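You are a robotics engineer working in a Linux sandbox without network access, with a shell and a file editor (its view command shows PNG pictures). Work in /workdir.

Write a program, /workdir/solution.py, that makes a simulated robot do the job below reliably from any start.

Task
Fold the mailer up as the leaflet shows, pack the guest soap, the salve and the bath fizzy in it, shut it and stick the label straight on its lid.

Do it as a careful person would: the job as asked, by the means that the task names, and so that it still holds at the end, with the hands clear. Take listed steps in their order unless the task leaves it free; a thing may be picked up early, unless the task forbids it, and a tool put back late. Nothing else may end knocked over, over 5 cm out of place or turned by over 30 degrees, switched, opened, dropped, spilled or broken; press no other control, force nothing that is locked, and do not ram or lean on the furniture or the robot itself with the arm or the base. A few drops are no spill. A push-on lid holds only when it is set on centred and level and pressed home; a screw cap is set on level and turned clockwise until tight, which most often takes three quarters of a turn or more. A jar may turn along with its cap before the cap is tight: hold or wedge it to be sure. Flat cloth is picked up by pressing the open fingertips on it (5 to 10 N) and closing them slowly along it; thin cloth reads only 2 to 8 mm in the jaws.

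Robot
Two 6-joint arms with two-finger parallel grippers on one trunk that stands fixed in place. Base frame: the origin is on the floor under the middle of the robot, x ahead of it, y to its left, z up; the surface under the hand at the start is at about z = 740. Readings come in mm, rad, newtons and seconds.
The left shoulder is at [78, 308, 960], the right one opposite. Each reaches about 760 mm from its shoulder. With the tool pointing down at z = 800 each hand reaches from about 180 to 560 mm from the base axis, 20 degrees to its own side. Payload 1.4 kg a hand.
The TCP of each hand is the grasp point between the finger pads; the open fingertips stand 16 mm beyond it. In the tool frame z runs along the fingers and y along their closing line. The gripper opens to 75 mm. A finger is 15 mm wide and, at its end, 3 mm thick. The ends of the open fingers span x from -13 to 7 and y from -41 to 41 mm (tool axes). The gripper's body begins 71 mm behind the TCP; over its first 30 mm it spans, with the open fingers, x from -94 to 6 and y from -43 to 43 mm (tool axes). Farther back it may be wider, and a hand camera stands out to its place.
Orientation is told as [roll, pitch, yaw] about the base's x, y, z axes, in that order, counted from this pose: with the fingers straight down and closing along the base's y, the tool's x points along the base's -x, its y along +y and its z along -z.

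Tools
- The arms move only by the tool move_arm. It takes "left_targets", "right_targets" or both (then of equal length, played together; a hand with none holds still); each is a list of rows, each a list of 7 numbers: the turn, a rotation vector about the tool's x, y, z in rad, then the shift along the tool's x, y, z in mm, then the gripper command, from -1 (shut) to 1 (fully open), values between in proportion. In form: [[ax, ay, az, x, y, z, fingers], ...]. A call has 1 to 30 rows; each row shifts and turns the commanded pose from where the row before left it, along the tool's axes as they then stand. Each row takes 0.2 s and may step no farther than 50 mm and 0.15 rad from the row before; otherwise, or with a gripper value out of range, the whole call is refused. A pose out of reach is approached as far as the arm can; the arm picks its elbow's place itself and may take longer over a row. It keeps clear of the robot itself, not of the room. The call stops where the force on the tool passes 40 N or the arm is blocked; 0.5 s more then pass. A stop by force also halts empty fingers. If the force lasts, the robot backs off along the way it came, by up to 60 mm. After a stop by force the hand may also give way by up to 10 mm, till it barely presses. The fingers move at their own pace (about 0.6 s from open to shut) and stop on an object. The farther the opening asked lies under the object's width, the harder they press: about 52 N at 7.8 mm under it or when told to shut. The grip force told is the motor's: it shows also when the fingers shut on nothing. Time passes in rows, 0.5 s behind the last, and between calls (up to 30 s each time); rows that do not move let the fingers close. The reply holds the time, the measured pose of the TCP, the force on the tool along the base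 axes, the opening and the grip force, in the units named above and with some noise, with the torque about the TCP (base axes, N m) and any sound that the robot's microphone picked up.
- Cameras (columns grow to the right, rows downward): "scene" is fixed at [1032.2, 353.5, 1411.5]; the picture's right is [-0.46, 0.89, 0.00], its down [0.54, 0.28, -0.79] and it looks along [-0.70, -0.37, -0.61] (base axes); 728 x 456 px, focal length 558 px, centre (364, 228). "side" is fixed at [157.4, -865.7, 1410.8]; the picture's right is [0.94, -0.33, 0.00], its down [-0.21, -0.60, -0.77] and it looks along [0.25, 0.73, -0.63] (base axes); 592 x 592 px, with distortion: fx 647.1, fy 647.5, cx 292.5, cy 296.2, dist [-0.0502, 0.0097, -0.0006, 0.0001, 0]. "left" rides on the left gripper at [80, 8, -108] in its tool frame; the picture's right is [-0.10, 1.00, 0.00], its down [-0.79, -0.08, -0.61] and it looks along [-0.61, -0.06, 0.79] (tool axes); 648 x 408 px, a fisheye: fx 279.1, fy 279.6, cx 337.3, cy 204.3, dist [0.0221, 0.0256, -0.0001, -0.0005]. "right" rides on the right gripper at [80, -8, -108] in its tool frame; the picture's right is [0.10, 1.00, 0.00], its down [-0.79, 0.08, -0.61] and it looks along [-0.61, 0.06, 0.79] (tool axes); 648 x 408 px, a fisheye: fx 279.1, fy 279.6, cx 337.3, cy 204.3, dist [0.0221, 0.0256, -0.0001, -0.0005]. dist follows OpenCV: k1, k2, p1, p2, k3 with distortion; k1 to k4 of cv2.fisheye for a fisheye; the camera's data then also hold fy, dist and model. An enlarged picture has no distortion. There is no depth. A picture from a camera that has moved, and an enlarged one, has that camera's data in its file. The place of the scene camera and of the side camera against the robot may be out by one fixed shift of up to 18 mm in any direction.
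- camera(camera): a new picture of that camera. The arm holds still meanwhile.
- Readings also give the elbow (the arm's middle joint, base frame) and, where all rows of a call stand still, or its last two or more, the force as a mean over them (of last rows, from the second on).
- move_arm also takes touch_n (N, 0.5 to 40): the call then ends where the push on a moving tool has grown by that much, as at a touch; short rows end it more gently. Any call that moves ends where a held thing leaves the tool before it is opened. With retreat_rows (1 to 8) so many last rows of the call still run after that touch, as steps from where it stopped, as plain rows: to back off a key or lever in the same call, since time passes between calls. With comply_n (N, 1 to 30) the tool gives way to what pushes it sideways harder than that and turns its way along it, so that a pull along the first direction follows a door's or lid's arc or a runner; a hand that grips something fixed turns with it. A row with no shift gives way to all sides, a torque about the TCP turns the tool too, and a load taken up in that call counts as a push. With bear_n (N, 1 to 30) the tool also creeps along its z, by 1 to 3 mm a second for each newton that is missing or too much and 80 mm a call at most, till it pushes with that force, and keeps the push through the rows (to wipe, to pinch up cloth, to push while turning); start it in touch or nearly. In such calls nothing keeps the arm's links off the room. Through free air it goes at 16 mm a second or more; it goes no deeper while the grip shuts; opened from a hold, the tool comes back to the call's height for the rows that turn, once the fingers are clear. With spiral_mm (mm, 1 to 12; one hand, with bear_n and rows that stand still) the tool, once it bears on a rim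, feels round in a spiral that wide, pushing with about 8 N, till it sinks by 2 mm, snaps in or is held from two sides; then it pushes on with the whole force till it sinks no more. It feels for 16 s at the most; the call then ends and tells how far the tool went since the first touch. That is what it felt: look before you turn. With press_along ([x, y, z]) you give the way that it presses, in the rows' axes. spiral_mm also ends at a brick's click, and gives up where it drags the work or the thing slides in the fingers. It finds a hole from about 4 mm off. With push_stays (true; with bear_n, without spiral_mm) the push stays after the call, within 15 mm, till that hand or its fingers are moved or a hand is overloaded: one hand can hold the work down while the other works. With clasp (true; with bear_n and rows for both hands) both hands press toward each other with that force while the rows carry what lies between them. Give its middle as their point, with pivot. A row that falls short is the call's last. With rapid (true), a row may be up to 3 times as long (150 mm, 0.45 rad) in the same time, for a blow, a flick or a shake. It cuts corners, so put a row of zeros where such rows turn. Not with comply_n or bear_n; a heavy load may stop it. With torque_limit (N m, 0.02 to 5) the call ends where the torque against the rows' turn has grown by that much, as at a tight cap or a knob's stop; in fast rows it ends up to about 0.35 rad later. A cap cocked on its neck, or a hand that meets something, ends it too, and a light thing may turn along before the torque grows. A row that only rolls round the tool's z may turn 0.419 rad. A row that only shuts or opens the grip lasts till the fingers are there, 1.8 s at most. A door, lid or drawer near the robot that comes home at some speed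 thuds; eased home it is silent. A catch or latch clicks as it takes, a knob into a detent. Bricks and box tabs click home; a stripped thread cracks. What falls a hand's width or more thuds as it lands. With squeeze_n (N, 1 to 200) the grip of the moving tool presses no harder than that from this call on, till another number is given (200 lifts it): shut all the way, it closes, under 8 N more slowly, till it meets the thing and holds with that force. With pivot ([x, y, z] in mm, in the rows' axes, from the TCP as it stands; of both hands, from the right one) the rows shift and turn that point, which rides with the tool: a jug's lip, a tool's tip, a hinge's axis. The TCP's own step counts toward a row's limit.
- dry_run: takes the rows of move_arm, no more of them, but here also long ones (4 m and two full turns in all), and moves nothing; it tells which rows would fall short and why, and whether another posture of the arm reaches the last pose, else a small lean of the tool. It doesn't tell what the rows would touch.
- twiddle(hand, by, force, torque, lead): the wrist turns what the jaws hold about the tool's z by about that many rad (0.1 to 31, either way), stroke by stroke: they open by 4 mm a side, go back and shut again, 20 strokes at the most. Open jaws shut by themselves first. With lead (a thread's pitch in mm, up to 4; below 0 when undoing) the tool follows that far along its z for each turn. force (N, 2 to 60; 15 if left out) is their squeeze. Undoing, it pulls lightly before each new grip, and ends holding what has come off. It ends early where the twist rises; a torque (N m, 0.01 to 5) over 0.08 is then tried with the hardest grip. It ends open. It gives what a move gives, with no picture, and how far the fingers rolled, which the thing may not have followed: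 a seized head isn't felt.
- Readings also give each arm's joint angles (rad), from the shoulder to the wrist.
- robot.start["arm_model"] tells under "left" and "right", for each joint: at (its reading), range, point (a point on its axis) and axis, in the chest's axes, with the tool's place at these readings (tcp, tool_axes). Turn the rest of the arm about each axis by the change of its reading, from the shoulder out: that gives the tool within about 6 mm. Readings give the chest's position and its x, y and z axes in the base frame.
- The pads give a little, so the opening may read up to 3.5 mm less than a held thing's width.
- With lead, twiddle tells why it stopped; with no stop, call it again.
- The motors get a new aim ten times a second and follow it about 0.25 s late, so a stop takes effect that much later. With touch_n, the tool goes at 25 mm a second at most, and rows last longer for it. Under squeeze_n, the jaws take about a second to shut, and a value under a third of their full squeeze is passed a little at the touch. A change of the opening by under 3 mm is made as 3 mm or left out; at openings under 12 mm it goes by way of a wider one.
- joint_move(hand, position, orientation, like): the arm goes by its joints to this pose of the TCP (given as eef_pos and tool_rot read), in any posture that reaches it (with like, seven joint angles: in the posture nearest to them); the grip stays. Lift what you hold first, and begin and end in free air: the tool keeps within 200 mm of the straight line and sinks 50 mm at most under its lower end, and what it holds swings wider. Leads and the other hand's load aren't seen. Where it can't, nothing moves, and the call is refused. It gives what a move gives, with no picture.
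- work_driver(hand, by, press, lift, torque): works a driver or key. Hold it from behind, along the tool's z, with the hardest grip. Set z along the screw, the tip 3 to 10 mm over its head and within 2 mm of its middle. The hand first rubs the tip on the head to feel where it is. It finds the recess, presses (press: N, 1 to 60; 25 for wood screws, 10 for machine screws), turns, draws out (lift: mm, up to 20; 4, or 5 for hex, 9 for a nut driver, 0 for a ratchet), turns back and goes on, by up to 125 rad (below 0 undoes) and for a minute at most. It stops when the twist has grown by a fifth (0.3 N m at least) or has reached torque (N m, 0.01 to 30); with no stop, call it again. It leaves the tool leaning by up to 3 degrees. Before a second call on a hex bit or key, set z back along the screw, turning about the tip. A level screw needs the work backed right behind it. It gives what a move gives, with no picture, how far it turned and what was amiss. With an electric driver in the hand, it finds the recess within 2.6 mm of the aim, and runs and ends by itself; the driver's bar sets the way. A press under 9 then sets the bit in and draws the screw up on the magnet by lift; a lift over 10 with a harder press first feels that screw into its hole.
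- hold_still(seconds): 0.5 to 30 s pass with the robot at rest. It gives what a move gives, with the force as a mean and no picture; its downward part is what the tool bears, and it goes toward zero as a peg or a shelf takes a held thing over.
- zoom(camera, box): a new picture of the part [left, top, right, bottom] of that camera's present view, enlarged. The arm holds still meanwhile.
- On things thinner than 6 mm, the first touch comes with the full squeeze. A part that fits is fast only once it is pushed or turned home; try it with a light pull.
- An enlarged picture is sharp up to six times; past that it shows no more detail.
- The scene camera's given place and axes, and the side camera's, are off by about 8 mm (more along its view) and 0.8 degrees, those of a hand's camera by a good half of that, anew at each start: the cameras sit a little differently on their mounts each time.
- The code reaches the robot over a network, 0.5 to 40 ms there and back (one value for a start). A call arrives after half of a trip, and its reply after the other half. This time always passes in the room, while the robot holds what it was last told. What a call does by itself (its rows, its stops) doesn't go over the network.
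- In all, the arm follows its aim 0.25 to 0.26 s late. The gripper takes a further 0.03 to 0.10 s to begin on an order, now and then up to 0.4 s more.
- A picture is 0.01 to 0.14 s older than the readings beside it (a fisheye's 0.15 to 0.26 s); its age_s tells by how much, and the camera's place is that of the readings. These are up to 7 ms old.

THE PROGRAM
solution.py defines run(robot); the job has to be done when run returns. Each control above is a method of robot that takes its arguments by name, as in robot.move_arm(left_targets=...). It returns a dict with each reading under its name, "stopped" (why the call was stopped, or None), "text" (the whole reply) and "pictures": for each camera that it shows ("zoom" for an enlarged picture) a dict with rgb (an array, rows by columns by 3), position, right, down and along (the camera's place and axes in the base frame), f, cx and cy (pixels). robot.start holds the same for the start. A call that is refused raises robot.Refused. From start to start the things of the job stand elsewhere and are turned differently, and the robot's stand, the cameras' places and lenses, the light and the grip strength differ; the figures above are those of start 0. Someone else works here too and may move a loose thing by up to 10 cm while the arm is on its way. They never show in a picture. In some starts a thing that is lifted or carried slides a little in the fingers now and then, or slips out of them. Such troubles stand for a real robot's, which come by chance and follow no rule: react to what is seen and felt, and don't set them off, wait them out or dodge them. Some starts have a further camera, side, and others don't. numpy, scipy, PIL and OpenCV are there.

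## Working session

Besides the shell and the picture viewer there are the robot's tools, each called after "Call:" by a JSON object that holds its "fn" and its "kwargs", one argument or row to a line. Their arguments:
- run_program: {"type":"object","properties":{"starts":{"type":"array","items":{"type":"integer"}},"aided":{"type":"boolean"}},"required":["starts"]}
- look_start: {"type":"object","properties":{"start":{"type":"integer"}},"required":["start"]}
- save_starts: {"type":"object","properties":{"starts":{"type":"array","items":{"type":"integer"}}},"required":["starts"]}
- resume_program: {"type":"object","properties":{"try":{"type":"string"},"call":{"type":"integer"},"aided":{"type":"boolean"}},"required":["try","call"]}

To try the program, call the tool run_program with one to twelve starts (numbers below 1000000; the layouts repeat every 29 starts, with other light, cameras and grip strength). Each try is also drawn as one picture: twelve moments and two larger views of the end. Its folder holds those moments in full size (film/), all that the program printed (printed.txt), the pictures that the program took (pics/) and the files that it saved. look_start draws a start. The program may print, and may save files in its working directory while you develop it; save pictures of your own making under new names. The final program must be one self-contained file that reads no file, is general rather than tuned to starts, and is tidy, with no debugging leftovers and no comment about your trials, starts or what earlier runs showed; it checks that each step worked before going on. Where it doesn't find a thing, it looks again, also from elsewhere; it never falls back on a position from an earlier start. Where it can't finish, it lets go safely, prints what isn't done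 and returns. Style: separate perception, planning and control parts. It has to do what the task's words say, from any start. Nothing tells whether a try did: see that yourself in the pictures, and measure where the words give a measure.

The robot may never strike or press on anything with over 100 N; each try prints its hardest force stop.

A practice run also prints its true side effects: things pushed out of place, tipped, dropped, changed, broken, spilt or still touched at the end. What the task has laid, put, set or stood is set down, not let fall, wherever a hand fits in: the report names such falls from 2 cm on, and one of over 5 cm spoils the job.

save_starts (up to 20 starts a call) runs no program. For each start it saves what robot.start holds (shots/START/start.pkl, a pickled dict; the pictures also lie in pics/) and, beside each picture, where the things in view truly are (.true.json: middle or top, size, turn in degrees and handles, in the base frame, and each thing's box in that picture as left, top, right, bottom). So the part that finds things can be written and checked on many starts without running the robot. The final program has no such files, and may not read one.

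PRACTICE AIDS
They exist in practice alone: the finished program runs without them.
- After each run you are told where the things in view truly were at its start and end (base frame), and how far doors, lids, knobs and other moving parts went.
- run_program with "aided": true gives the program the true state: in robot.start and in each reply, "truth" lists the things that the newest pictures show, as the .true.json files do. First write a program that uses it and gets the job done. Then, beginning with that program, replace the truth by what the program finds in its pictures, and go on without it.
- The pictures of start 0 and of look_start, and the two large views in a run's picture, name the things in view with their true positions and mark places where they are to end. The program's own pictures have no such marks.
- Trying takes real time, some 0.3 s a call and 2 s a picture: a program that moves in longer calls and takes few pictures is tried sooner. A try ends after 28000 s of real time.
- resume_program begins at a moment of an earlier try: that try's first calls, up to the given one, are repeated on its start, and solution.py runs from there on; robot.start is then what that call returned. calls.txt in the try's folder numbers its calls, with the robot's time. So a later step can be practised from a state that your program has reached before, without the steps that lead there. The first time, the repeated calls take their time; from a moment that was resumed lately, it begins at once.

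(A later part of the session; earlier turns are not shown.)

```bash
cd /workdir && ./last.sh
```

```text
runs/022_start3 09:18
-50 750 90 0 right hand would fall short: row 3 (row 3: joint 6 at its end (1 is at the shoulder); short by 351.0 mm and 0.017 rad; no clear posture reaches the last pose from here)
-50 750 90 -35 right hand would fall short: row 2, 3 (row 2: joint 6 at its end (1 is at the shoulder); short by 5.0 mm and 0.052 rad; no clear posture reaches the last pose from here)
-50 750 90 -60 right hand would fall short: row 3 (row 3: joint 6 at its end (1 is at the shoulder); short by 313.0 mm and 0.0 rad; no clear posture reaches the last pose from here)
-50 815 90 -85 right hand would fall short: row 2, 3 (row 2: joint 4 at its end (1 is at the shoulder); short by 11.0 mm and 0.192 rad; no clear posture reaches the last pose from here)
-50 880 90 0 right hand would fall short: row 3 (row 3: joint 6 at its end (1 is at the shoulder); short by 351.0 mm and 0.017 rad; no clear posture reaches the last pose from here)
-50 750 180 0 right hand would fall short: row 3 (row 3: the arm would meet the robot's body; short by 78.0 mm and 0.0 rad; no clear posture reaches the last pose from here)
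-520 750 -90 0 right hand would fall short: row 3 (row 3: joint 6 at its end (1 is at the shoulder); short by 291.0 mm and 0.017 rad; no clear posture reaches the last pose from here)
['stopped', 'text', 'right hand would fall short', 'truth', 'pictures']
drag0 L[-76.5  -1.9   4.1] F[2. 3. 7.] g0.0 R[77.5 -3.   3.6] F[-2.  2.  8.] g0.0 |  | box [ 417.  -44.  741. -102.    0.]
   lag [-1.5 -1.9  0.1] [ 2.5 -3.  -0.4] [-0.8 -0.5 -0. ]
drag0.25 L[-81.6  -5.9   4.3] F[4. 5. 7.] g0.0 R[72.2 -6.9  3.5] F[ 6. -2. 12.] g0.0 |  | box [ 416.  -42.  741. -101.    0.]
   lag [2.9 8.  0.3] [ 6.9 -0.6 -0.5] [-0.8 -0.5 -0. ]
drag0.5 L[-89.7 -17.3   4.6] F[2. 6. 6.] g0.0 R[ 62.9 -12.5   3.6] F[ 6. -1.  9.] g0.0 |  | box [ 411.  -34.  741. -100.    0.]
   lag [ 4.1 10.5  0.6] [ 7.5  0.  -0.4] [-0.8 -0.5 -0. ]
drag0.75 L[-98.8 -32.    4.8] F[4. 5. 6.] g0.0 R[ 52.  -19.3   3.9] F[ 4.  0. 12.] g0.0 |  | box [404. -24. 741. -98.   0.]
   lag [4.1 9.6 0.8] [ 6.7 -0.4 -0.1] [-0.8 -0.5 -0. ]
drag1 L[-107.8  -45.7    4.7] F[2. 5. 5.] g0.0 R[ 40.6 -26.5   3.8] F[ 7. -3. 11.] g0.0 |  | box [398. -14. 741. -96.   0.]
   lag [4.1 9.7 0.7] [ 5.6 -1.3 -0.2] [-0.8 -0.5 -0. ]
 refind left [398.2 -14.2 -95.6] 742.7
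 refind right [397.1 -14.2 -95.6] 741.4
CHECKPOINT placed call 82
push L[-13.8  15.    4.3] F[-6. -3. 26.] g0.0 R[ 50.3 -92.8   3.6] F[ 3. -5.  2.] g40.0 |  | box [398. -14. 741. -96.   0.]
0.0 1.2 1.2
push L[-13.8  15.    4.4] F[-6. -2. 25.] g0.0 R[ 50.9 -92.7   3.9] F[ 2. -5.  0.] g40.0 | front=1 | box [398. -14. 741. -96.   0.]
1.2 0.6 0.6
push L[-13.7  15.    4.4] F[-6. -1. 26.] g0.0 R[ 50.9 -92.8   4. ] F[ 3. -5.  0.] g40.0 | front=1 | box [398. -14. 741. -96.   0.]
0.6 1.2 1.2
push L[-13.7  15.    4.4] F[-6. -1. 24.] g0.0 R[ 51.5 -92.9   3.8] F[ 3. -5.  0.] g40.0 | front=1 | box [398. -14. 741. -96.   0.]
1.2 0.5 0.5
CHECKPOINT f call 103
```

```bash
cd /workdir && cat >> exp/dev.py <<'E'
def close(job,tag,cam,at,rad=15):
    v=job.rig.look(cam,apply(job.box,np.array(at)+rad*np.r_[np.eye(3),-np.eye(3)])); NP[0]+=1; cv2.imwrite(f'p{NP[0]:02d}_{tag}.png',v.rgb[:,:,::-1].astype(np.uint8))
E
cat > exp/e14.py <<'E'
def run(robot):
    job=begin(robot); rig=job.rig
    G=40; l=12
    F=lambda y,z:(fing(grip((50,y,z),0,(0,-l)),G,(0,-1,0)),G)
    T=lambda:tangles(job).get('front'); e=-114.3
    def st(tag):
        p=inverse(job.box)@rig.tip('right'); s=np.sign(-p[1,1]); say(tag,apply(p,(0,s*G/2,0))[1:],(rig.force('right')@job.box[:3,:3])[1:].round(),T())
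    mv(job,80,R=[F(e-6,25),F(e-6,6)]); mv(job,40,R=[F(e-5,-1)]); st('down'); close(job,'down','right',(50,e,3))
    mv(job,40,R=[F(e+3,0),F(e+8,1)]); st('push'); close(job,'push','right',(50,e,3))
    for z in (3,4,5,6,7,9):
        mv(job,40,R=F(e+8,z)); st(z)
        if z in(4,6): close(job,f'z{z}','right',(50,e,3))
    for l,G,d in((12,40,20),(3,74,14),(25,30,12),(20,0,14),(35,0,10)):
        t=np.tan(np.radians(l)); z0=(3 if G else 2)*sind(l)-1.2; o=0 if G else -2.5
        mv(job,80,R=[F(e-8,25),F(e-8,25),F(e-8,6)]); mv(job,40,R=[F(e+o-4,z0),F(e+o+3,z0),F(e+o+d,z0+(d-3)*t*.8)]); st(f'push {l} {G} {d}')
        for z in (3,6,10): mv(job,40,R=F(e+o+d,z0+(d-3)*t*.8+z)); st(z)
E
python3 build.py exp/e14.py runs/022_start3/ck_f.pkl
```

```text
resume at call 103
```

Call:
{"fn": "resume_program", "kwargs": {
  "try": "022_start3",
  "call": 103,
  "aided": true
}}

```text
start 3: the program ran to its end; ended at 140 s after 38 calls; force stops 0; side effects: wj mailer is still touched; picture: runs/023_start3/film.png
truly, at the start (base frame, mm): mailer middle [417.0, -44.0, 741.0], turned -102.0 degrees; guest soap middle [525.0, 282.0, 757.0], turned 115.0 degrees; mailer inside top [420.0, -45.0, 743.0], turned -102.0 degrees; salve middle [602.0, 278.0, 756.0], turned 107.0 degrees; bath fizzy middle [620.0, 357.0, 756.0], turned -68.0 degrees; label middle [502.0, -438.0, 815.0], turned -72.0 degrees; body wash bottle middle [249.0, 667.0, 1155.0], turned 3.0 degrees; body wash bottle middle [368.0, 668.0, 1155.0], turned -3.0 degrees; body lotion bottle middle [249.0, 666.0, 842.0], turned 0.0 degrees; body wash bottle middle [309.0, 713.0, 1155.0], turned -1.0 degrees; body lotion bottle middle [132.0, 661.0, 842.0], turned 1.0 degrees; body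 lotion bottle middle [367.0, 664.0, 842.0], turned 1.0 degrees; body lotion bottle middle [310.0, 706.0, 842.0], turned 7.0 degrees; body wash bottle middle [426.0, 713.0, 1155.0], turned 7.0 degrees; body wash bottle middle [485.0, 672.0, 1155.0], turned 0.0 degrees; body lotion bottle middle [74.0, 706.0, 842.0], turned 5.0 degrees
truly, at the end (base frame, mm): mailer middle [400.0, -15.0, 741.0], turned -95.0 degrees; guest soap middle [525.0, 282.0, 757.0], turned 115.0 degrees; mailer inside top [404.0, -15.0, 743.0], turned -95.0 degrees; salve middle [602.0, 278.0, 756.0], turned 107.0 degrees; bath fizzy middle [620.0, 357.0, 756.0], turned -68.0 degrees; label middle [502.0, -438.0, 815.0], turned -72.0 degrees; mailer front wall middle [315.0, -7.0, 742.0], turned to 0.7 degrees (shut 90.0, open 0.0); mailer back wall middle [485.0, -22.0, 742.0], turned to 0.0 degrees (shut 90.0, open 0.0); mailer right front ear middle [306.0, -127.0, 742.0], turned to 0.0 degrees (shut 90.0, open 0.0); mailer left outer wall middle [411.0, 112.0, 742.0], turned to 0.1 degrees (shut 90.0, open 0.0); mailer left back ear middle [494.0, 98.0, 742.0], turned to 0.1 degrees (shut 90.0, open 0.0); mailer left wall top middle [413.0, 145.0, 742.0], turned to -0.0 degrees (shut 90.0, open 0.0); mailer left front ear middle [326.0, 112.0, 742.0], turned to 0.0 degrees (shut 90.0, open 0.0); mailer right outer wall middle [389.0, -142.0, 742.0], turned to 0.0 degrees (shut 90.0, open 0.0); mailer lid middle [569.0, -29.0, 742.0], turned to -0.0 degrees (shut 90.0, open 0.0); mailer right wall top middle [386.0, -174.0, 742.0], turned to -0.0 degrees (shut 90.0, open 0.0)
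truly, parts that move: mailer right inner wall turns from 90 (shut) to 0 (open) degrees: 0 at the start, 0 to 0 on the way, -0 at the end; mailer right wall top turns from 90 (shut) to 0 (open) degrees: 0 at the start, 0 to 0 on the way, -0 at the end; mailer right front ear turns from 90 (shut) to 0 (open) degrees: -0 at the start, -0 to -0 on the way, 0 at the end; mailer right outer wall turns from 90 (shut) to 0 (open) degrees: -0 at the start, -0 to -0 on the way, 0 at the end; mailer left front ear turns from 90 (shut) to 0 (open) degrees: -0 at the start, -0 to -0 on the way, 0 at the end; mailer right back ear turns from 90 (shut) to 0 (open) degrees: 0 at the start, 0 to 0 on the way, 0 at the end; mailer left inner wall turns from 90 (shut) to 0 (open) degrees: 0 at the start, 0 to 0 on the way, -0 at the end; mailer left wall top turns from 90 (shut) to 0 (open) degrees: 0 at the start, 0 to 0 on the way, -0 at the end
```

```bash
cd /workdir && ./last.sh 4 450
```

```text
runs/023_start3 09:21
down [-120.2   -0.4] [-0.  4.] 0.5
push [-112.3    0.3] [-5.  1.] 0.7
3 [-112.2    1. ] [-4. -2.] 1.2
4 [-112.2    1.4] [-2. -4.] 1.5
5 [-112.2    1.5] [-2. -4.] 1.6
6 [-112.3    2.5] [-2. -4.] 2.3
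7 [-112.2    3.9] [-2. -3.] 1.3
9 [-109.4    6.6] [-0. -1.] 1.3
push 12 40 20 [-108.9    0.5] [-9.  1.] 1.3
3 [-108.5    1. ] [-5. -4.] 1.5
6 [-108.6    4. ] [-4. -4.] 4.3
10 [-108.2    8.1] [-4. -7.] 8.2
push 3 74 14 [-109.3    0.4] [-8.  2.] 1.1
3 [-109.2    1.1] [-6. -2.] 1.5
6 [-109.4    3.1] [-1. -3.] 3.0
10 [-103.6    7.3] [-0. -2.] 1.1
push 25 30 12 [-109.6    0.5] [-7.  4.] 0.4
3 [-109.5    1.6] [-3. -3.] 0.8
6 [-109.6    4.3] [-2. -4.] 3.4
10 [-104.9   10.7] [-0. -4.] 1.0
push 20 0 14 [-111.4    0.4] [-4.  1.] 0.5
3 [-111.2    1.4] [-2. -4.] 1.3
6 [-107.2    5.6] [-0. -3.] 1.2
10 [-104.5   10.2] [-1. -3.] 1.2
push 35 0 10 [-111.4    0.6] [-4. -1.] 0.9
3 [-111.5    2.4] [-2. -4.] 0.9
6 [-108.8    6.9] [-2. -4.] 0.7
10 [-108.4   11.4] [ 1. -4.] 0.7
```

View /workdir/tmp/m.png

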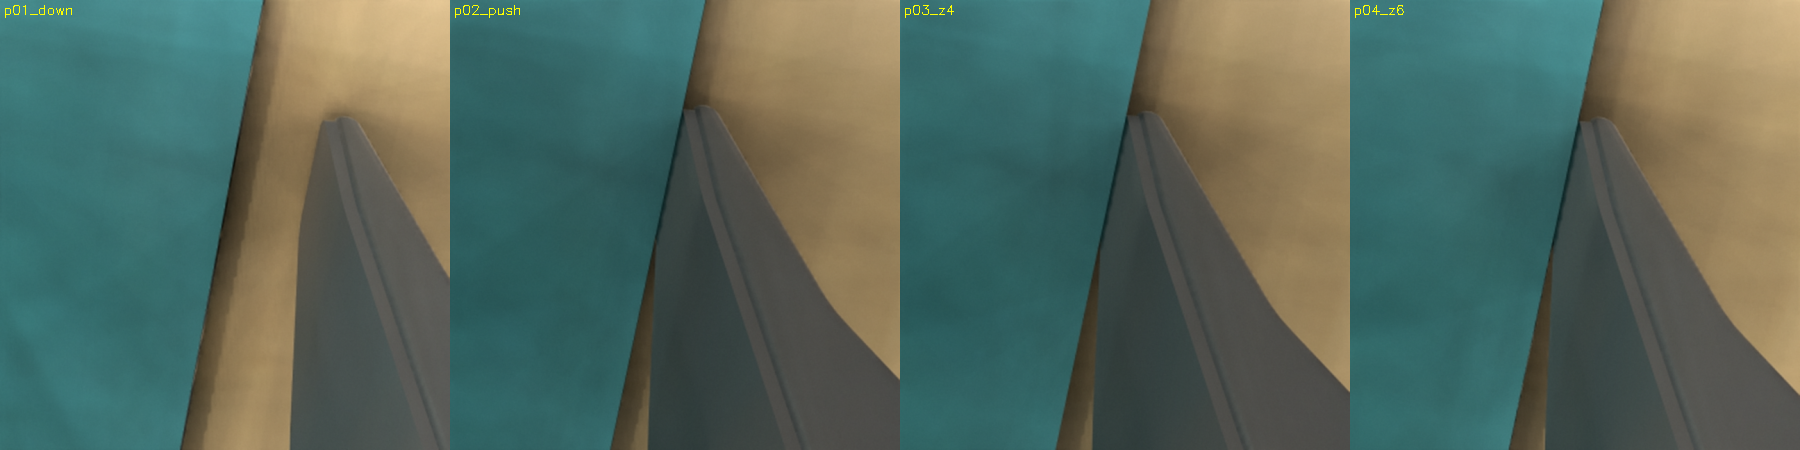

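```bash
cd /workdir && cat > exp/frc.py <<'E'
import pickle,sys
sys.path.insert(0,'/workdir')
from lib import *
np.set_printoptions(suppress=True,precision=2,linewidth=160)
B=on_table(0,0,float(sys.argv[2]))[:3,:3]
for i,(h,c,r,F,T,s) in enumerate(pickle.load(open(f'runs/{sys.argv[1]}/rec.pkl','rb'))):
    q=joint_angles(h,r); dq=joint_angles(h,c)-q
    tip,P,D=arm_chain(q); J=np.cross(D,tip[:3,3]-P)/1000/JOINT_STIFFNESS[:,None]
    w=1/np.array([.2,.15,.15,.35,.25,.5]); f=np.linalg.lstsq(J*w[:,None],dq*w,rcond=None)[0]
    print(i,h,np.degrees(dq),((f*(1,SIDE[h],1))@B).round(1))
E
python3 exp/frc.py 023_start3 -95 | sed -n 1,24p; python3 exp/frc.py 021_start3 -102 | head -8
```

```text
0 right [ 0.26  0.29 -0.38  0.21  0.53  0.3 ] [0.3 0.6 0.2]
1 right [ 0.2   0.32 -0.32 -0.02  0.46  0.12] [ 0.2  1.1 -1.3]
2 right [-0.03  0.2  -0.41 -0.44  1.26 -0.59] [ 0.1  2.7 -0.6]
3 right [-0.01 -0.05 -0.36 -0.25  1.25 -0.68] [0.  1.9 2.5]
4 right [-0.02 -0.15 -0.36 -0.15  1.25 -0.69] [-0.   1.5  3.8]
5 right [-0.02 -0.29 -0.39  0.02  1.25 -0.69] [-0.1  0.9  6. ]
6 right [-0.   -0.31 -0.37 -0.07  1.28 -0.68] [-0.2  1.   5.9]
7 right [ 0.04 -0.19 -0.45 -0.1   1.28 -0.64] [-0.2  1.3  5. ]
8 right [-0.01 -0.22 -0.24  0.12  0.64 -0.4 ] [-0.1  0.1  4.3]
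9 right [ 0.16  0.37 -0.45  0.09  0.48  0.26] [ 0.2  1.  -0.8]
10 right [-0.13  0.1  -0.44 -1.74  2.86 -1.24] [-0.1  6.6 -1.7]
11 right [-0.03 -0.27 -0.51 -1.24  2.96 -1.25] [-0.2  5.2  4.1]
12 right [-0.09 -0.22 -0.61 -1.14  2.86 -1.31] [-0.3  5.1  4.2]
13 right [-0.04 -0.17 -0.63 -1.05  2.93 -1.14] [-0.1  5.   4.2]
14 right [ 0.1   0.19 -0.08 -0.09 -0.37 -0.13] [-0.3 -0.2 -1.8]
15 right [-0.22  0.24 -0.45 -0.99  1.3  -0.77] [-0.2  3.4 -2. ]
16 right [-0.21 -0.12 -0.44 -0.67  1.35 -0.75] [-0.3  2.9  2.5]
17 right [-0.24 -0.25 -0.5  -0.49  1.35 -0.79] [-0.4  2.6  4.4]
18 right [-0.06 -0.25 -0.29 -0.09  0.29 -0.31] [-0.7  0.5  4.1]
19 right [ 0.14  0.26 -0.11 -0.17  0.65  0.38] [ 0.4  2.  -1.8]
20 right [-0.11  0.01 -0.33 -0.89  1.46 -0.72] [-0.7  3.5  0.1]
21 right [-0.08 -0.37 -0.27 -0.59  1.51 -0.7 ] [-0.9  1.2  4.9]
22 right [-0.06 -0.31 -0.46 -0.36  1.56 -0.69] [-0.8  0.8  5.8]
23 right [ 0.06 -0.2  -0.26  0.06  0.68 -0.28] [-0.3 -0.8  4.3]
0 right [-0.14  0.33 -0.5  -0.51 -0.47  0.44] [-2.4  1.1 -0.8]
1 right [-0.25  0.42 -0.21  0.37 -0.54 -0.28] [-1.1 -0.8 -0.5]
2 right [-0.06  0.16 -0.15 -0.72 -0.26  0.54] [-2.5  1.  -1.4]
3 right [-0.35  0.36 -0.37  0.66 -0.55 -0.4 ] [ 0.6 -0.8  1.7]
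4 right [-0.22  0.26 -0.51 -0.37 -0.17  0.24] [-0.9  1.3  0.2]
5 right [-0.31  0.41 -0.2   0.41 -0.55 -0.36] [-0.8 -0.8 -0.1]
6 right [-0.01  0.2  -0.3  -0.44 -0.09  0.46] [-1.9  0.9 -1.3]
7 right [-0.37  0.35 -0.12  0.52 -0.63 -0.41] [-0.2 -1.1  0.7]
```

```bash
cd /workdir
cat > exp/e15.py <<'E'
def run(robot):
    job=begin(robot); rig=job.rig; box=job.box
    job.box=on_table(502,-438,-72)
    def tl(tag):
        t=[t for t in rig.robot.truth if t['name']=='label']
        say(tag,apply(inverse(job.box),rig.tip('right')[:3,3]),rig.gap('right'),*[(apply(inverse(job.box),k['centre']),k['yaw'],k['tilt'],k['size']) for k in t])
    def pk(tag,at): peek(job,tag,at,80); tl(tag)
    hd=max((0,180),key=lambda hd:joint_margin('right',job.box@grip((0,-30,75),hd,(0,-62)))); say(hd)
    P=lambda y,z,l=62:grip((0,y,z),hd,(0,-l))
    tr(job,R=P(-75,130),g=30); mv(job,80,R=[P(-60,82)]); peek(job,'pre',cams=['right']); mv(job,40,R=[P(-33,74)]); pk('in',(0,-20,75))
    mv(job,40,R=[(P(-33,74),g) for g in (20,10,0,0,0)]); pk('shut',(0,-20,75))
    mv(job,30,R=P(-35,95)); pk('up20',(0,-20,75))
    mv(job,50,R=P(-45,160)); pk('up80',(0,-20,130)); peek(job,'held',cams=['right']); checkpoint(job,'label')
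    job.box=box@pose((21,0,0))
    P=lambda y,z,l=52:grip((0,y,z),hd,(0,-l))
    tr(job,R=P(-33,130)); mv(job,50,R=P(-25,60)); pk('z60',(0,0,30))
    mv(job,30,R=P(-30,30)); pk('z30',(0,0,10)); mv(job,30,R=P(-33,16)); pk('z16',(0,0,10))
    mv(job,30,R=[(P(-33,16),14)]*3); pk('open',(0,0,10)); mv(job,20,R=P(-60,18)); pk('back',(0,0,10)); mv(job,80,R=P(-60,80)); pk('end',(0,0,10))
E
python3 build.py exp/e15.py runs/008_start3/ck_survey.pkl; for g in osmesa egl glfw; do MUJOCO_GL=$g python3 -c "
import mujoco
m=mujoco.MjModel.from_xml_string('<mujoco/>'); r=mujoco.Renderer(m,64,64); print('ok')" 2>&1 | tail -1; done
```

```text
resume at call 64
AttributeError: 'NoneType' object has no attribute 'glGetError'
AttributeError: 'NoneType' object has no attribute 'eglQueryString'
mujoco.FatalError: an OpenGL platform library has not been loaded into this process, this most likely means that a valid OpenGL context has not been created before mjr_makeContext was called
```

Call:
{"fn": "resume_program", "kwargs": {
  "try": "008_start3",
  "call": 64,
  "aided": true
}}

```text
start 3: the program ran to its end; ended at 93 s after 36 calls; force stops 0; side effects: wj label is still touched; picture: runs/024_start3/film.png
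truly, at the start (base frame, mm): mailer middle [417.0, -44.0, 741.0], turned -102.0 degrees; guest soap middle [525.0, 282.0, 757.0], turned 115.0 degrees; mailer inside top [420.0, -45.0, 743.0], turned -102.0 degrees; salve middle [602.0, 278.0, 756.0], turned 107.0 degrees; bath fizzy middle [620.0, 357.0, 756.0], turned -68.0 degrees; label middle [502.0, -438.0, 815.0], turned -72.0 degrees; body wash bottle middle [249.0, 667.0, 1155.0], turned 3.0 degrees; body wash bottle middle [368.0, 668.0, 1155.0], turned -3.0 degrees; body lotion bottle middle [249.0, 666.0, 842.0], turned 0.0 degrees; body wash bottle middle [309.0, 713.0, 1155.0], turned -1.0 degrees; body lotion bottle middle [132.0, 661.0, 842.0], turned 1.0 degrees; body lotion bottle middle [367.0, 664.0, 842.0], turned 1.0 degrees; body lotion bottle middle [310.0, 706.0, 842.0], turned 7.0 degrees; body wash bottle middle [426.0, 713.0, 1155.0], turned 7.0 degrees; body wash bottle middle [485.0, 672.0, 1155.0], turned 0.0 degrees; body lotion bottle middle [74.0, 706.0, 842.0], turned 5.0 degrees
truly, at the end (base frame, mm): mailer middle [417.0, -44.0, 741.0], turned -102.0 degrees; guest soap middle [525.0, 282.0, 757.0], turned 115.0 degrees; mailer inside top [421.0, -45.0, 743.0], turned -102.0 degrees; salve middle [602.0, 278.0, 756.0], turned 107.0 degrees; bath fizzy middle [620.0, 357.0, 756.0], turned -68.0 degrees; label middle [378.0, -166.0, 819.0], turned -95.0 degrees; mailer right outer wall middle [391.0, -169.0, 742.0], turned to 0.0 degrees (shut 90.0, open 0.0); mailer right wall top middle [384.0, -201.0, 742.0], turned to -0.0 degrees (shut 90.0, open 0.0); mailer right inner wall middle [378.0, -232.0, 742.0], turned to -0.0 degrees (shut 90.0, open 0.0); mailer right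 front ear middle [310.0, -144.0, 741.0], turned to -0.0 degrees (shut 90.0, open 0.0); mailer right back ear middle [475.0, -179.0, 742.0], turned to 0.0 degrees (shut 90.0, open 0.0); mailer front wall middle [333.0, -27.0, 741.0], turned to -0.0 degrees (shut 90.0, open 0.0); mailer back wall middle [501.0, -62.0, 741.0], turned to -0.0 degrees (shut 90.0, open 0.0); mailer right lid wing middle [562.0, -185.0, 741.0], turned to 0.0 degrees (shut 90.0, open 0.0); mailer lid middle [583.0, -78.0, 741.0], turned to 0.0 degrees (shut 90.0, open 0.0); mailer left outer wall middle [443.0, 81.0, 741.0], turned to -0.0 degrees (shut 90.0, open 0.0)
truly, parts that move: mailer right inner wall turns from 90 (shut) to 0 (open) degrees: 0 at the start, 0 to 0 on the way, -0 at the end; mailer right wall top turns from 90 (shut) to 0 (open) degrees: 0 at the start, 0 to 0 on the way, -0 at the end; mailer right front ear turns from 90 (shut) to 0 (open) degrees: -0 at the start, -0 to -0 on the way, -0 at the end; mailer right outer wall turns from 90 (shut) to 0 (open) degrees: -0 at the start, -0 to -0 on the way, 0 at the end; mailer left front ear turns from 90 (shut) to 0 (open) degrees: -0 at the start, -0 to -0 on the way, -0 at the end; mailer right back ear turns from 90 (shut) to 0 (open) degrees: 0 at the start, 0 to 0 on the way, 0 at the end; mailer left inner wall turns from 90 (shut) to 0 (open) degrees: 0 at the start, 0 to 0 on the way, 0 at the end; mailer left wall top turns from 90 (shut) to 0 (open) degrees: 0 at the start, 0 to 0 on the way, 0 at the end
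```

```bash
cd /workdir && ./last.sh 3 620
```

```text
runs/024_start3 09:23
180
in [ -2.5 -34.2  74.2] 30.5 (array([ 0.,  0., 75.]), -72.0, 0, [60.0, 90.0, 0.0])
shut [ -2.  -31.6  82.1] 0.3 (array([ 0.3,  1. , 82. ]), -72.0, 0, [60.0, 90.0, 0.0])
up20 [ -1.8 -35.   94.6] 0.3 (array([-1.6, -1.6, 87. ]), -72.0, 14, [60.0, 90.0, 0.0])
up80 [  0.9 -45.2 157.2] 0.3 (array([  2.7, -17.7, 137. ]), -73.0, 35, [60.0, 90.0, 0.0])
CHECKPOINT label call 81
   [82] right hand out of reach, approached as far as the arm can: row 12 (row 12: joint 6 at its end (1 is at the shoulder); short by 28.0 mm and 0.052 rad)
  !! margin right -0.4 [0.91, 0.45, 2.44, -0.26, 2.35, 2.46]
z60 [101.3  -0.2  68.7] 0.3 (array([103. ,  18.7,  40. ]), -96.0, 56, [60.0, 90.0, 0.0])
  !! margin right -0.42 [0.92, 0.57, 2.44, -0.37, 2.36, 2.48]
   [86] right hand out of reach, approached as far as the arm can: row 1 (row 1: joint 6 at its end (1 is at the shoulder); short by 6.0 mm and 0.017 rad)
z30 [101.   -0.5  68.2] 0.3 (array([102.8,  19.7,  40. ]), -96.0, 55, [60.0, 90.0, 0.0])
  !! margin right -0.44 [0.93, 0.63, 2.44, -0.42, 2.37, 2.49]
z16 [103.   -4.1  56.4] 0.3 (array([102.6,  20.7,  34. ]), -95.0, 42, [60.0, 90.0, 0.0])
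  !! margin right -0.44 [0.93, 0.63, 2.44, -0.42, 2.37, 2.49]
  !! margin right -0.44 [0.93, 0.63, 2.44, -0.42, 2.37, 2.49]
  !! margin right -0.44 [0.93, 0.63, 2.44, -0.42, 2.37, 2.49]
open [103.1  -4.4  55.3] 14.3 (array([103.4,  16.7,  31. ]), -95.0, 38, [60.0, 90.0, 0.0])
  !! margin right -0.55 [1.02, 0.6, 2.46, -0.33, 2.41, 2.61]
   [95] right hand out of reach, approached as far as the arm can: row 2 (row 2: joint 6 at its end (1 is at the shoulder); short by 5.0 mm and 0.0 rad)
back [103.2  -7.4  57. ] 14.3 (array([105.,  14.,  32.]), -95.0, 38, [60.0, 90.0, 0.0])
  !! margin right -0.55 [1.02, 0.34, 2.45, -0.06, 2.41, 2.61]
end [102.6   7.9 116.8] 14.3 (array([104.6, -13.7,  79. ]), -95.0, 113, [60.0, 90.0, 0.0])
```

View /workdir/tmp/m.png

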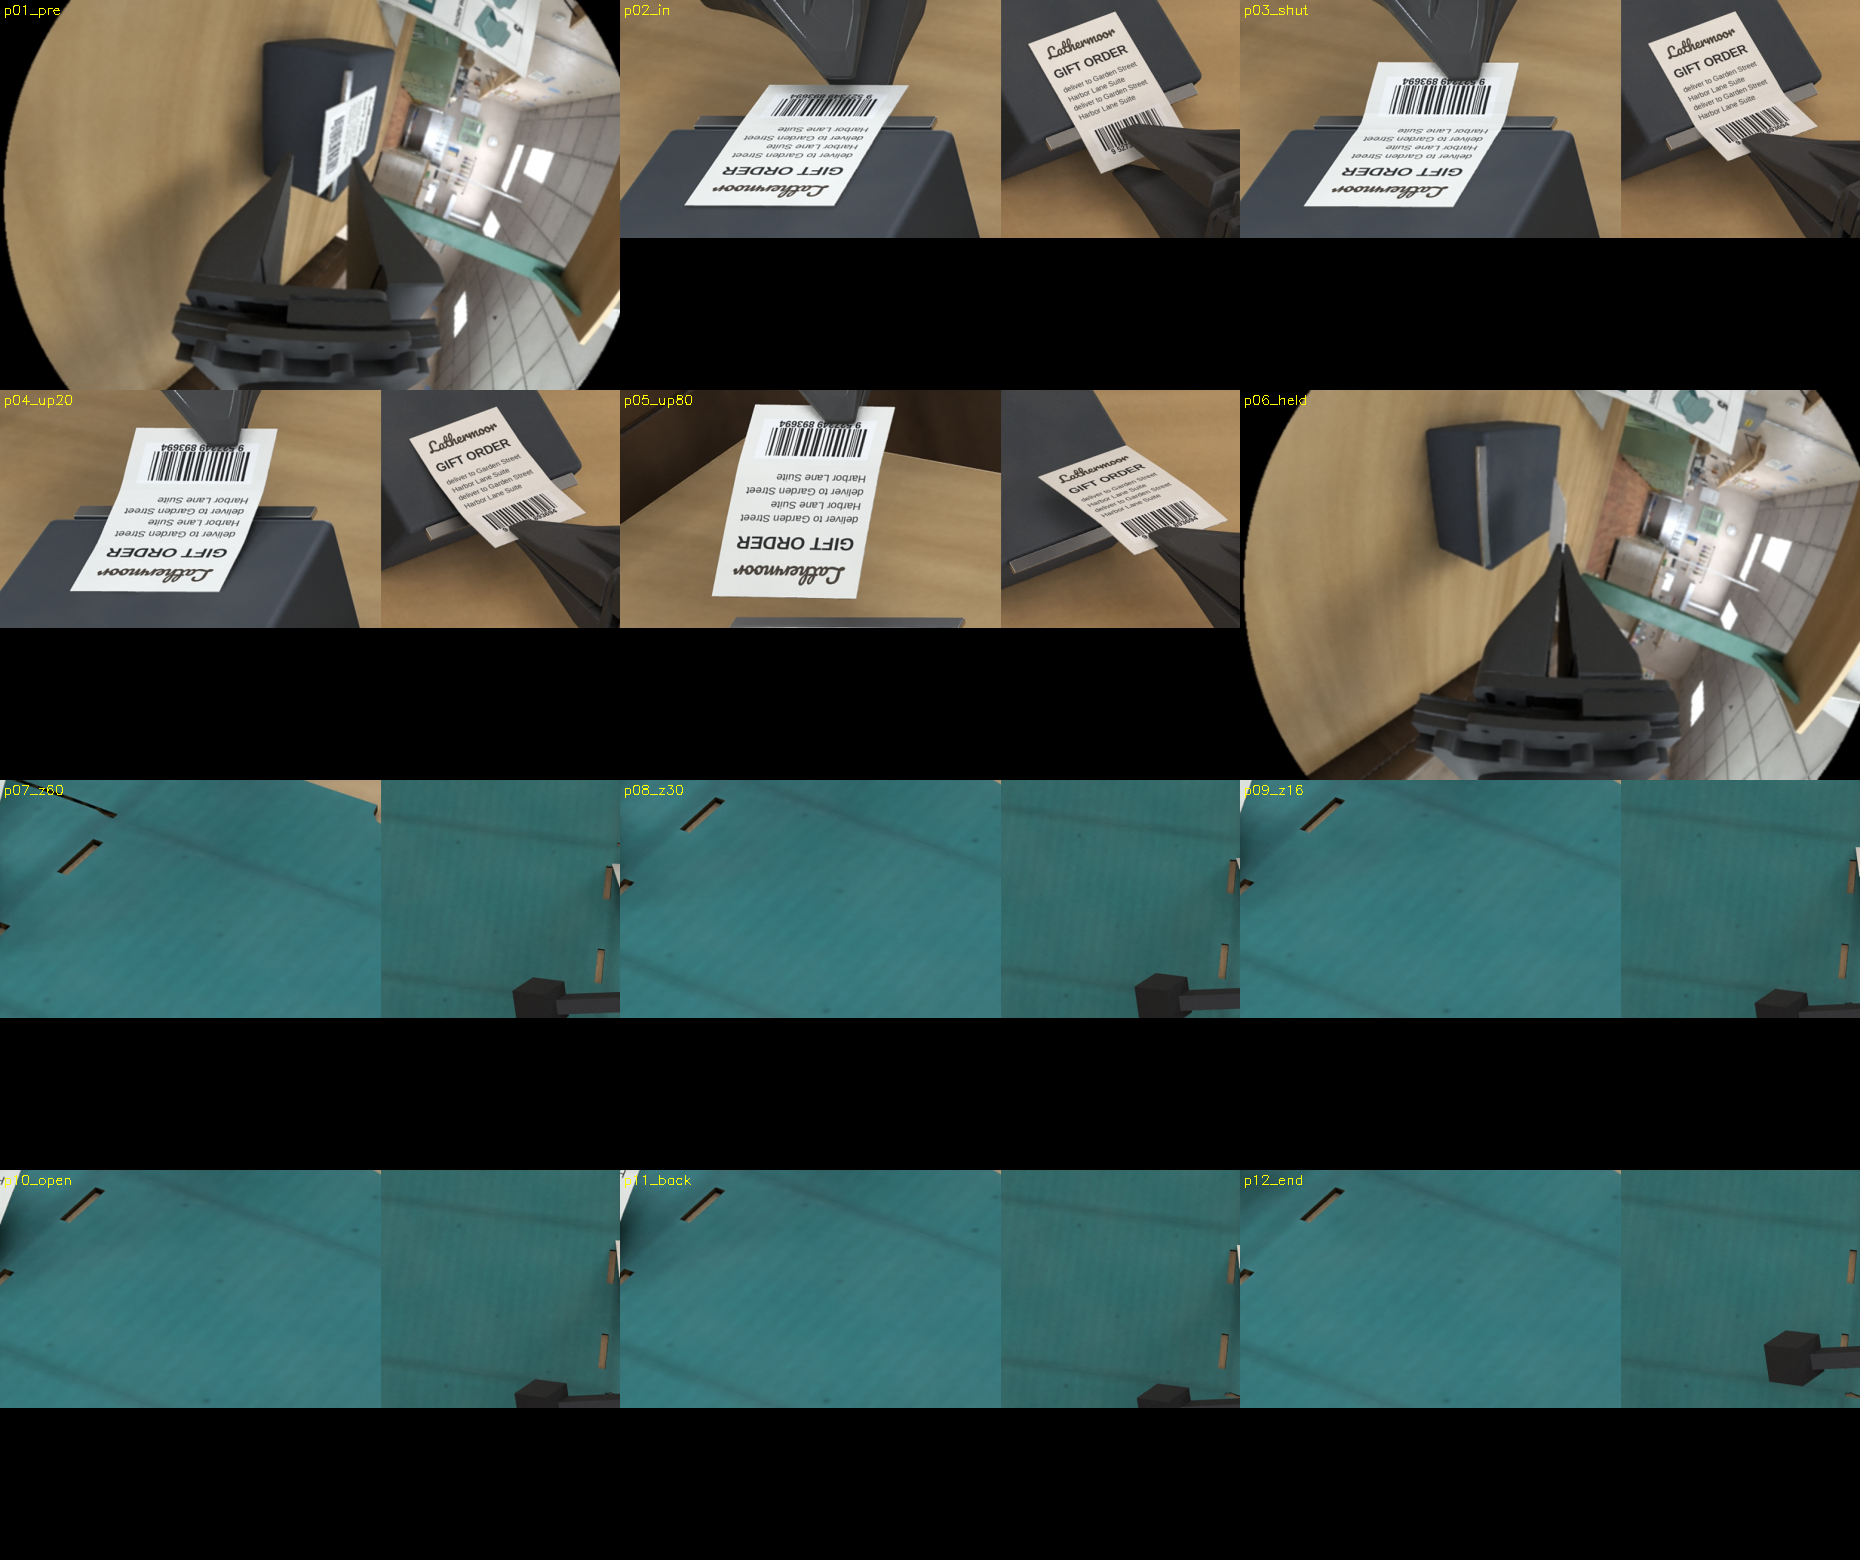

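```bash
cd /workdir
python3 - <<'E'
import pickle
from lib import *
ims=[]
for s,c in ((0,'side'),(0,'scene'),(3,'scene'),(12,'side')):
    d=pickle.load(open(f'shots/{s}/start.pkl','rb')); v=View(d['pictures'][c]); k=1.5
    im=cv2.resize((255*(v.rgb/255)**.6).astype(np.uint8)[:,:,::-1],None,fx=k,fy=k)
    def line(a,b,col):
        p=((v.pixels(np.linspace(a,b,10))+.5)*k).astype(np.int32); cv2.polylines(im,[p],False,col,1)
    for z in (919,870): line((110,-400,z),(110,400,z),(0,0,255)); line((110,-400,z),(-100,-400,z),(0,0,255)); line((110,400,z),(-100,400,z),(0,0,255))
    for h in HANDS:
        P=arm_chain(joint_angles(h,read_tip(d,h)))[1]*(1,SIDE[h],1)
        for a,b in zip(P,P[1:]): line(a,b,(0,255,0))
    if (s,c)==(0,'side'): print(v.on_level([(186,468),(106,172)],919))
    cv2.imwrite(f'tmp/t{len(ims)}.png',im[:684]); ims.append(0)
E
python3 mont.py tmp/m.png 2 850 tmp/t[0-3].png
```

```text
[[ 182.72693198 -499.85296778  919.        ]
 [ 179.17812907   89.23177278  919.        ]]
```

View /workdir/tmp/m.png

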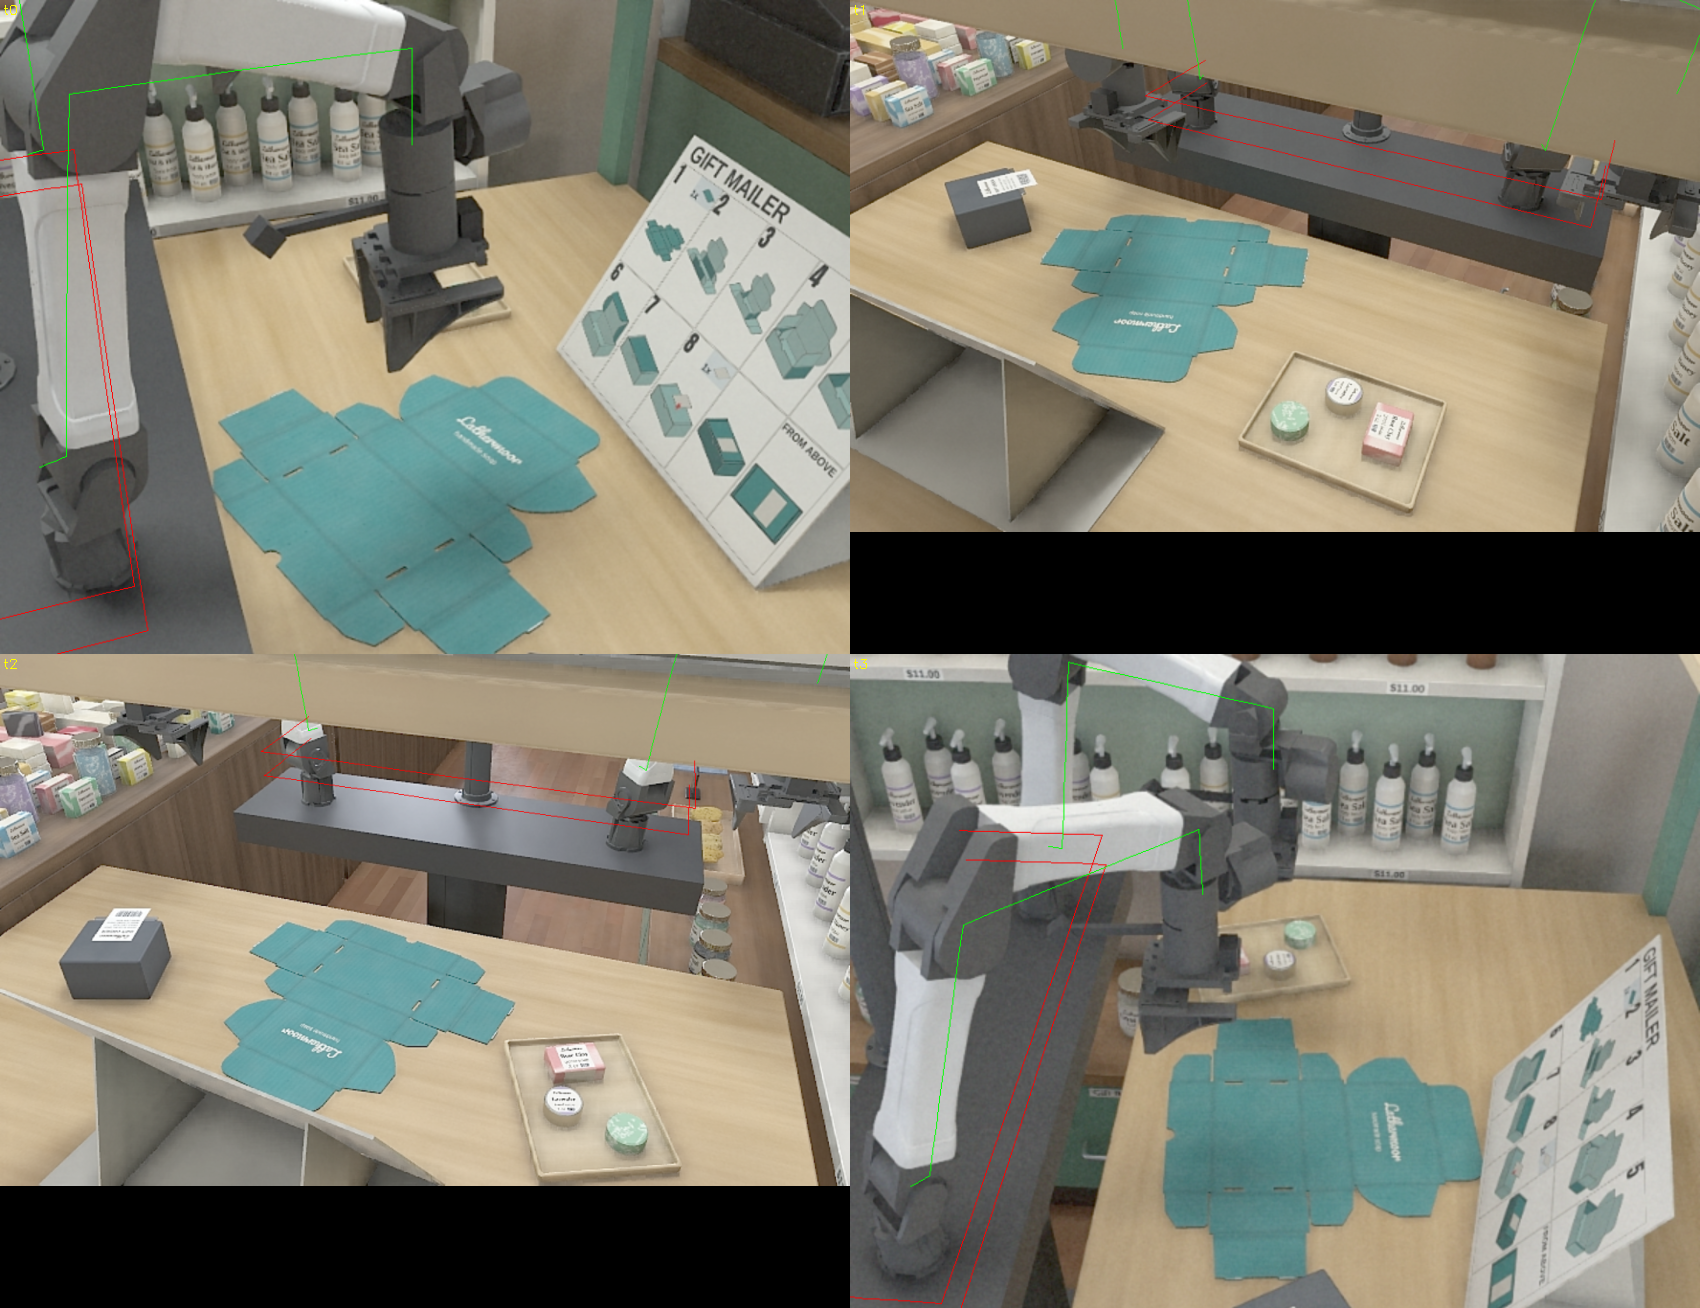

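```bash
cd /workdir && python3 - <<'E'
import pickle
from lib import *
np.set_printoptions(suppress=True,precision=0)
def V(s,c): return View(pickle.load(open(f'shots/{s}/start.pkl','rb'))['pictures'][c])
def onx(v,px,x):
    r=v.local_rays(px)@v.pose[:3,:3].T; return v.pose[:3,3]+r*(x-v.pose[0,3])/r[:,:1]
k=728/850
for x in (150,184):
  print(x,onx(V(3,'scene'),k*(np.array([(236,813),(703,883),(241,842),(697,914)])-(0,654)),x))
  print(onx(V(0,'scene'),k*(np.array([(1601,259),(1591,290),(1350,190)])-(850,0)),x))
print(onx(V(3,'scene'),k*(np.array([(318,800),(624,846)])-(0,654)),60),onx(V(0,'scene'),k*(np.array([(1521,203)])-(850,0)),60))
k=592/850
for z in (820,850,880): print(V(12,'side').on_level(k*(np.array([(1133,890),(985,1300)])-(850,654)),z))
for s in (0,3,12):
    d=pickle.load(open(f'shots/{s}/start.pkl','rb')); print({k:v for k,v in d['pictures']['scene'].items() if k!='rgb'})
E
```

```text
150 [[ 150. -452.  798.]
 [ 150.  438.  805.]
 [ 150. -453.  731.]
 [ 150.  443.  742.]]
[[150. 425. 847.]
 [150. 427. 790.]
 [150.  36. 855.]]
184 [[ 184. -429.  818.]
 [ 184.  433.  825.]
 [ 184. -429.  754.]
 [ 184.  438.  764.]]
[[184. 422. 869.]
 [184. 425. 814.]
 [184.  48. 876.]]
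[[  60. -313.  806.]
 [  60.  302.  804.]] [[ 60. 294. 854.]]
[[ 145.  409.  820.]
 [ 113. -328.  820.]]
[[ 155.  365.  850.]
 [ 124. -347.  850.]]
[[ 165.  321.  880.]
 [ 135. -367.  880.]]
{'position': array([1032.,  354., 1412.]), 'right': array([-0.,  1.,  0.]), 'down': array([ 1.,  0., -1.]), 'along': array([-1., -0., -1.]), 'f': 558.2, 'cx': 364.0, 'cy': 228.0, 'age_s': 0.076}
{'position': array([1208.,  286., 1420.]), 'right': array([-0.,  1.,  0.]), 'down': array([ 1.,  0., -1.]), 'along': array([-1., -0., -1.]), 'f': 580.0, 'cx': 364.0, 'cy': 228.0, 'age_s': 0.104}
{'position': array([-445., -935., 1993.]), 'right': array([ 1., -1.,  0.]), 'down': array([-0., -1., -1.]), 'along': array([ 0.,  1., -1.]), 'f': 626.4, 'cx': 364.0, 'cy': 228.0, 'age_s': 0.109}
```

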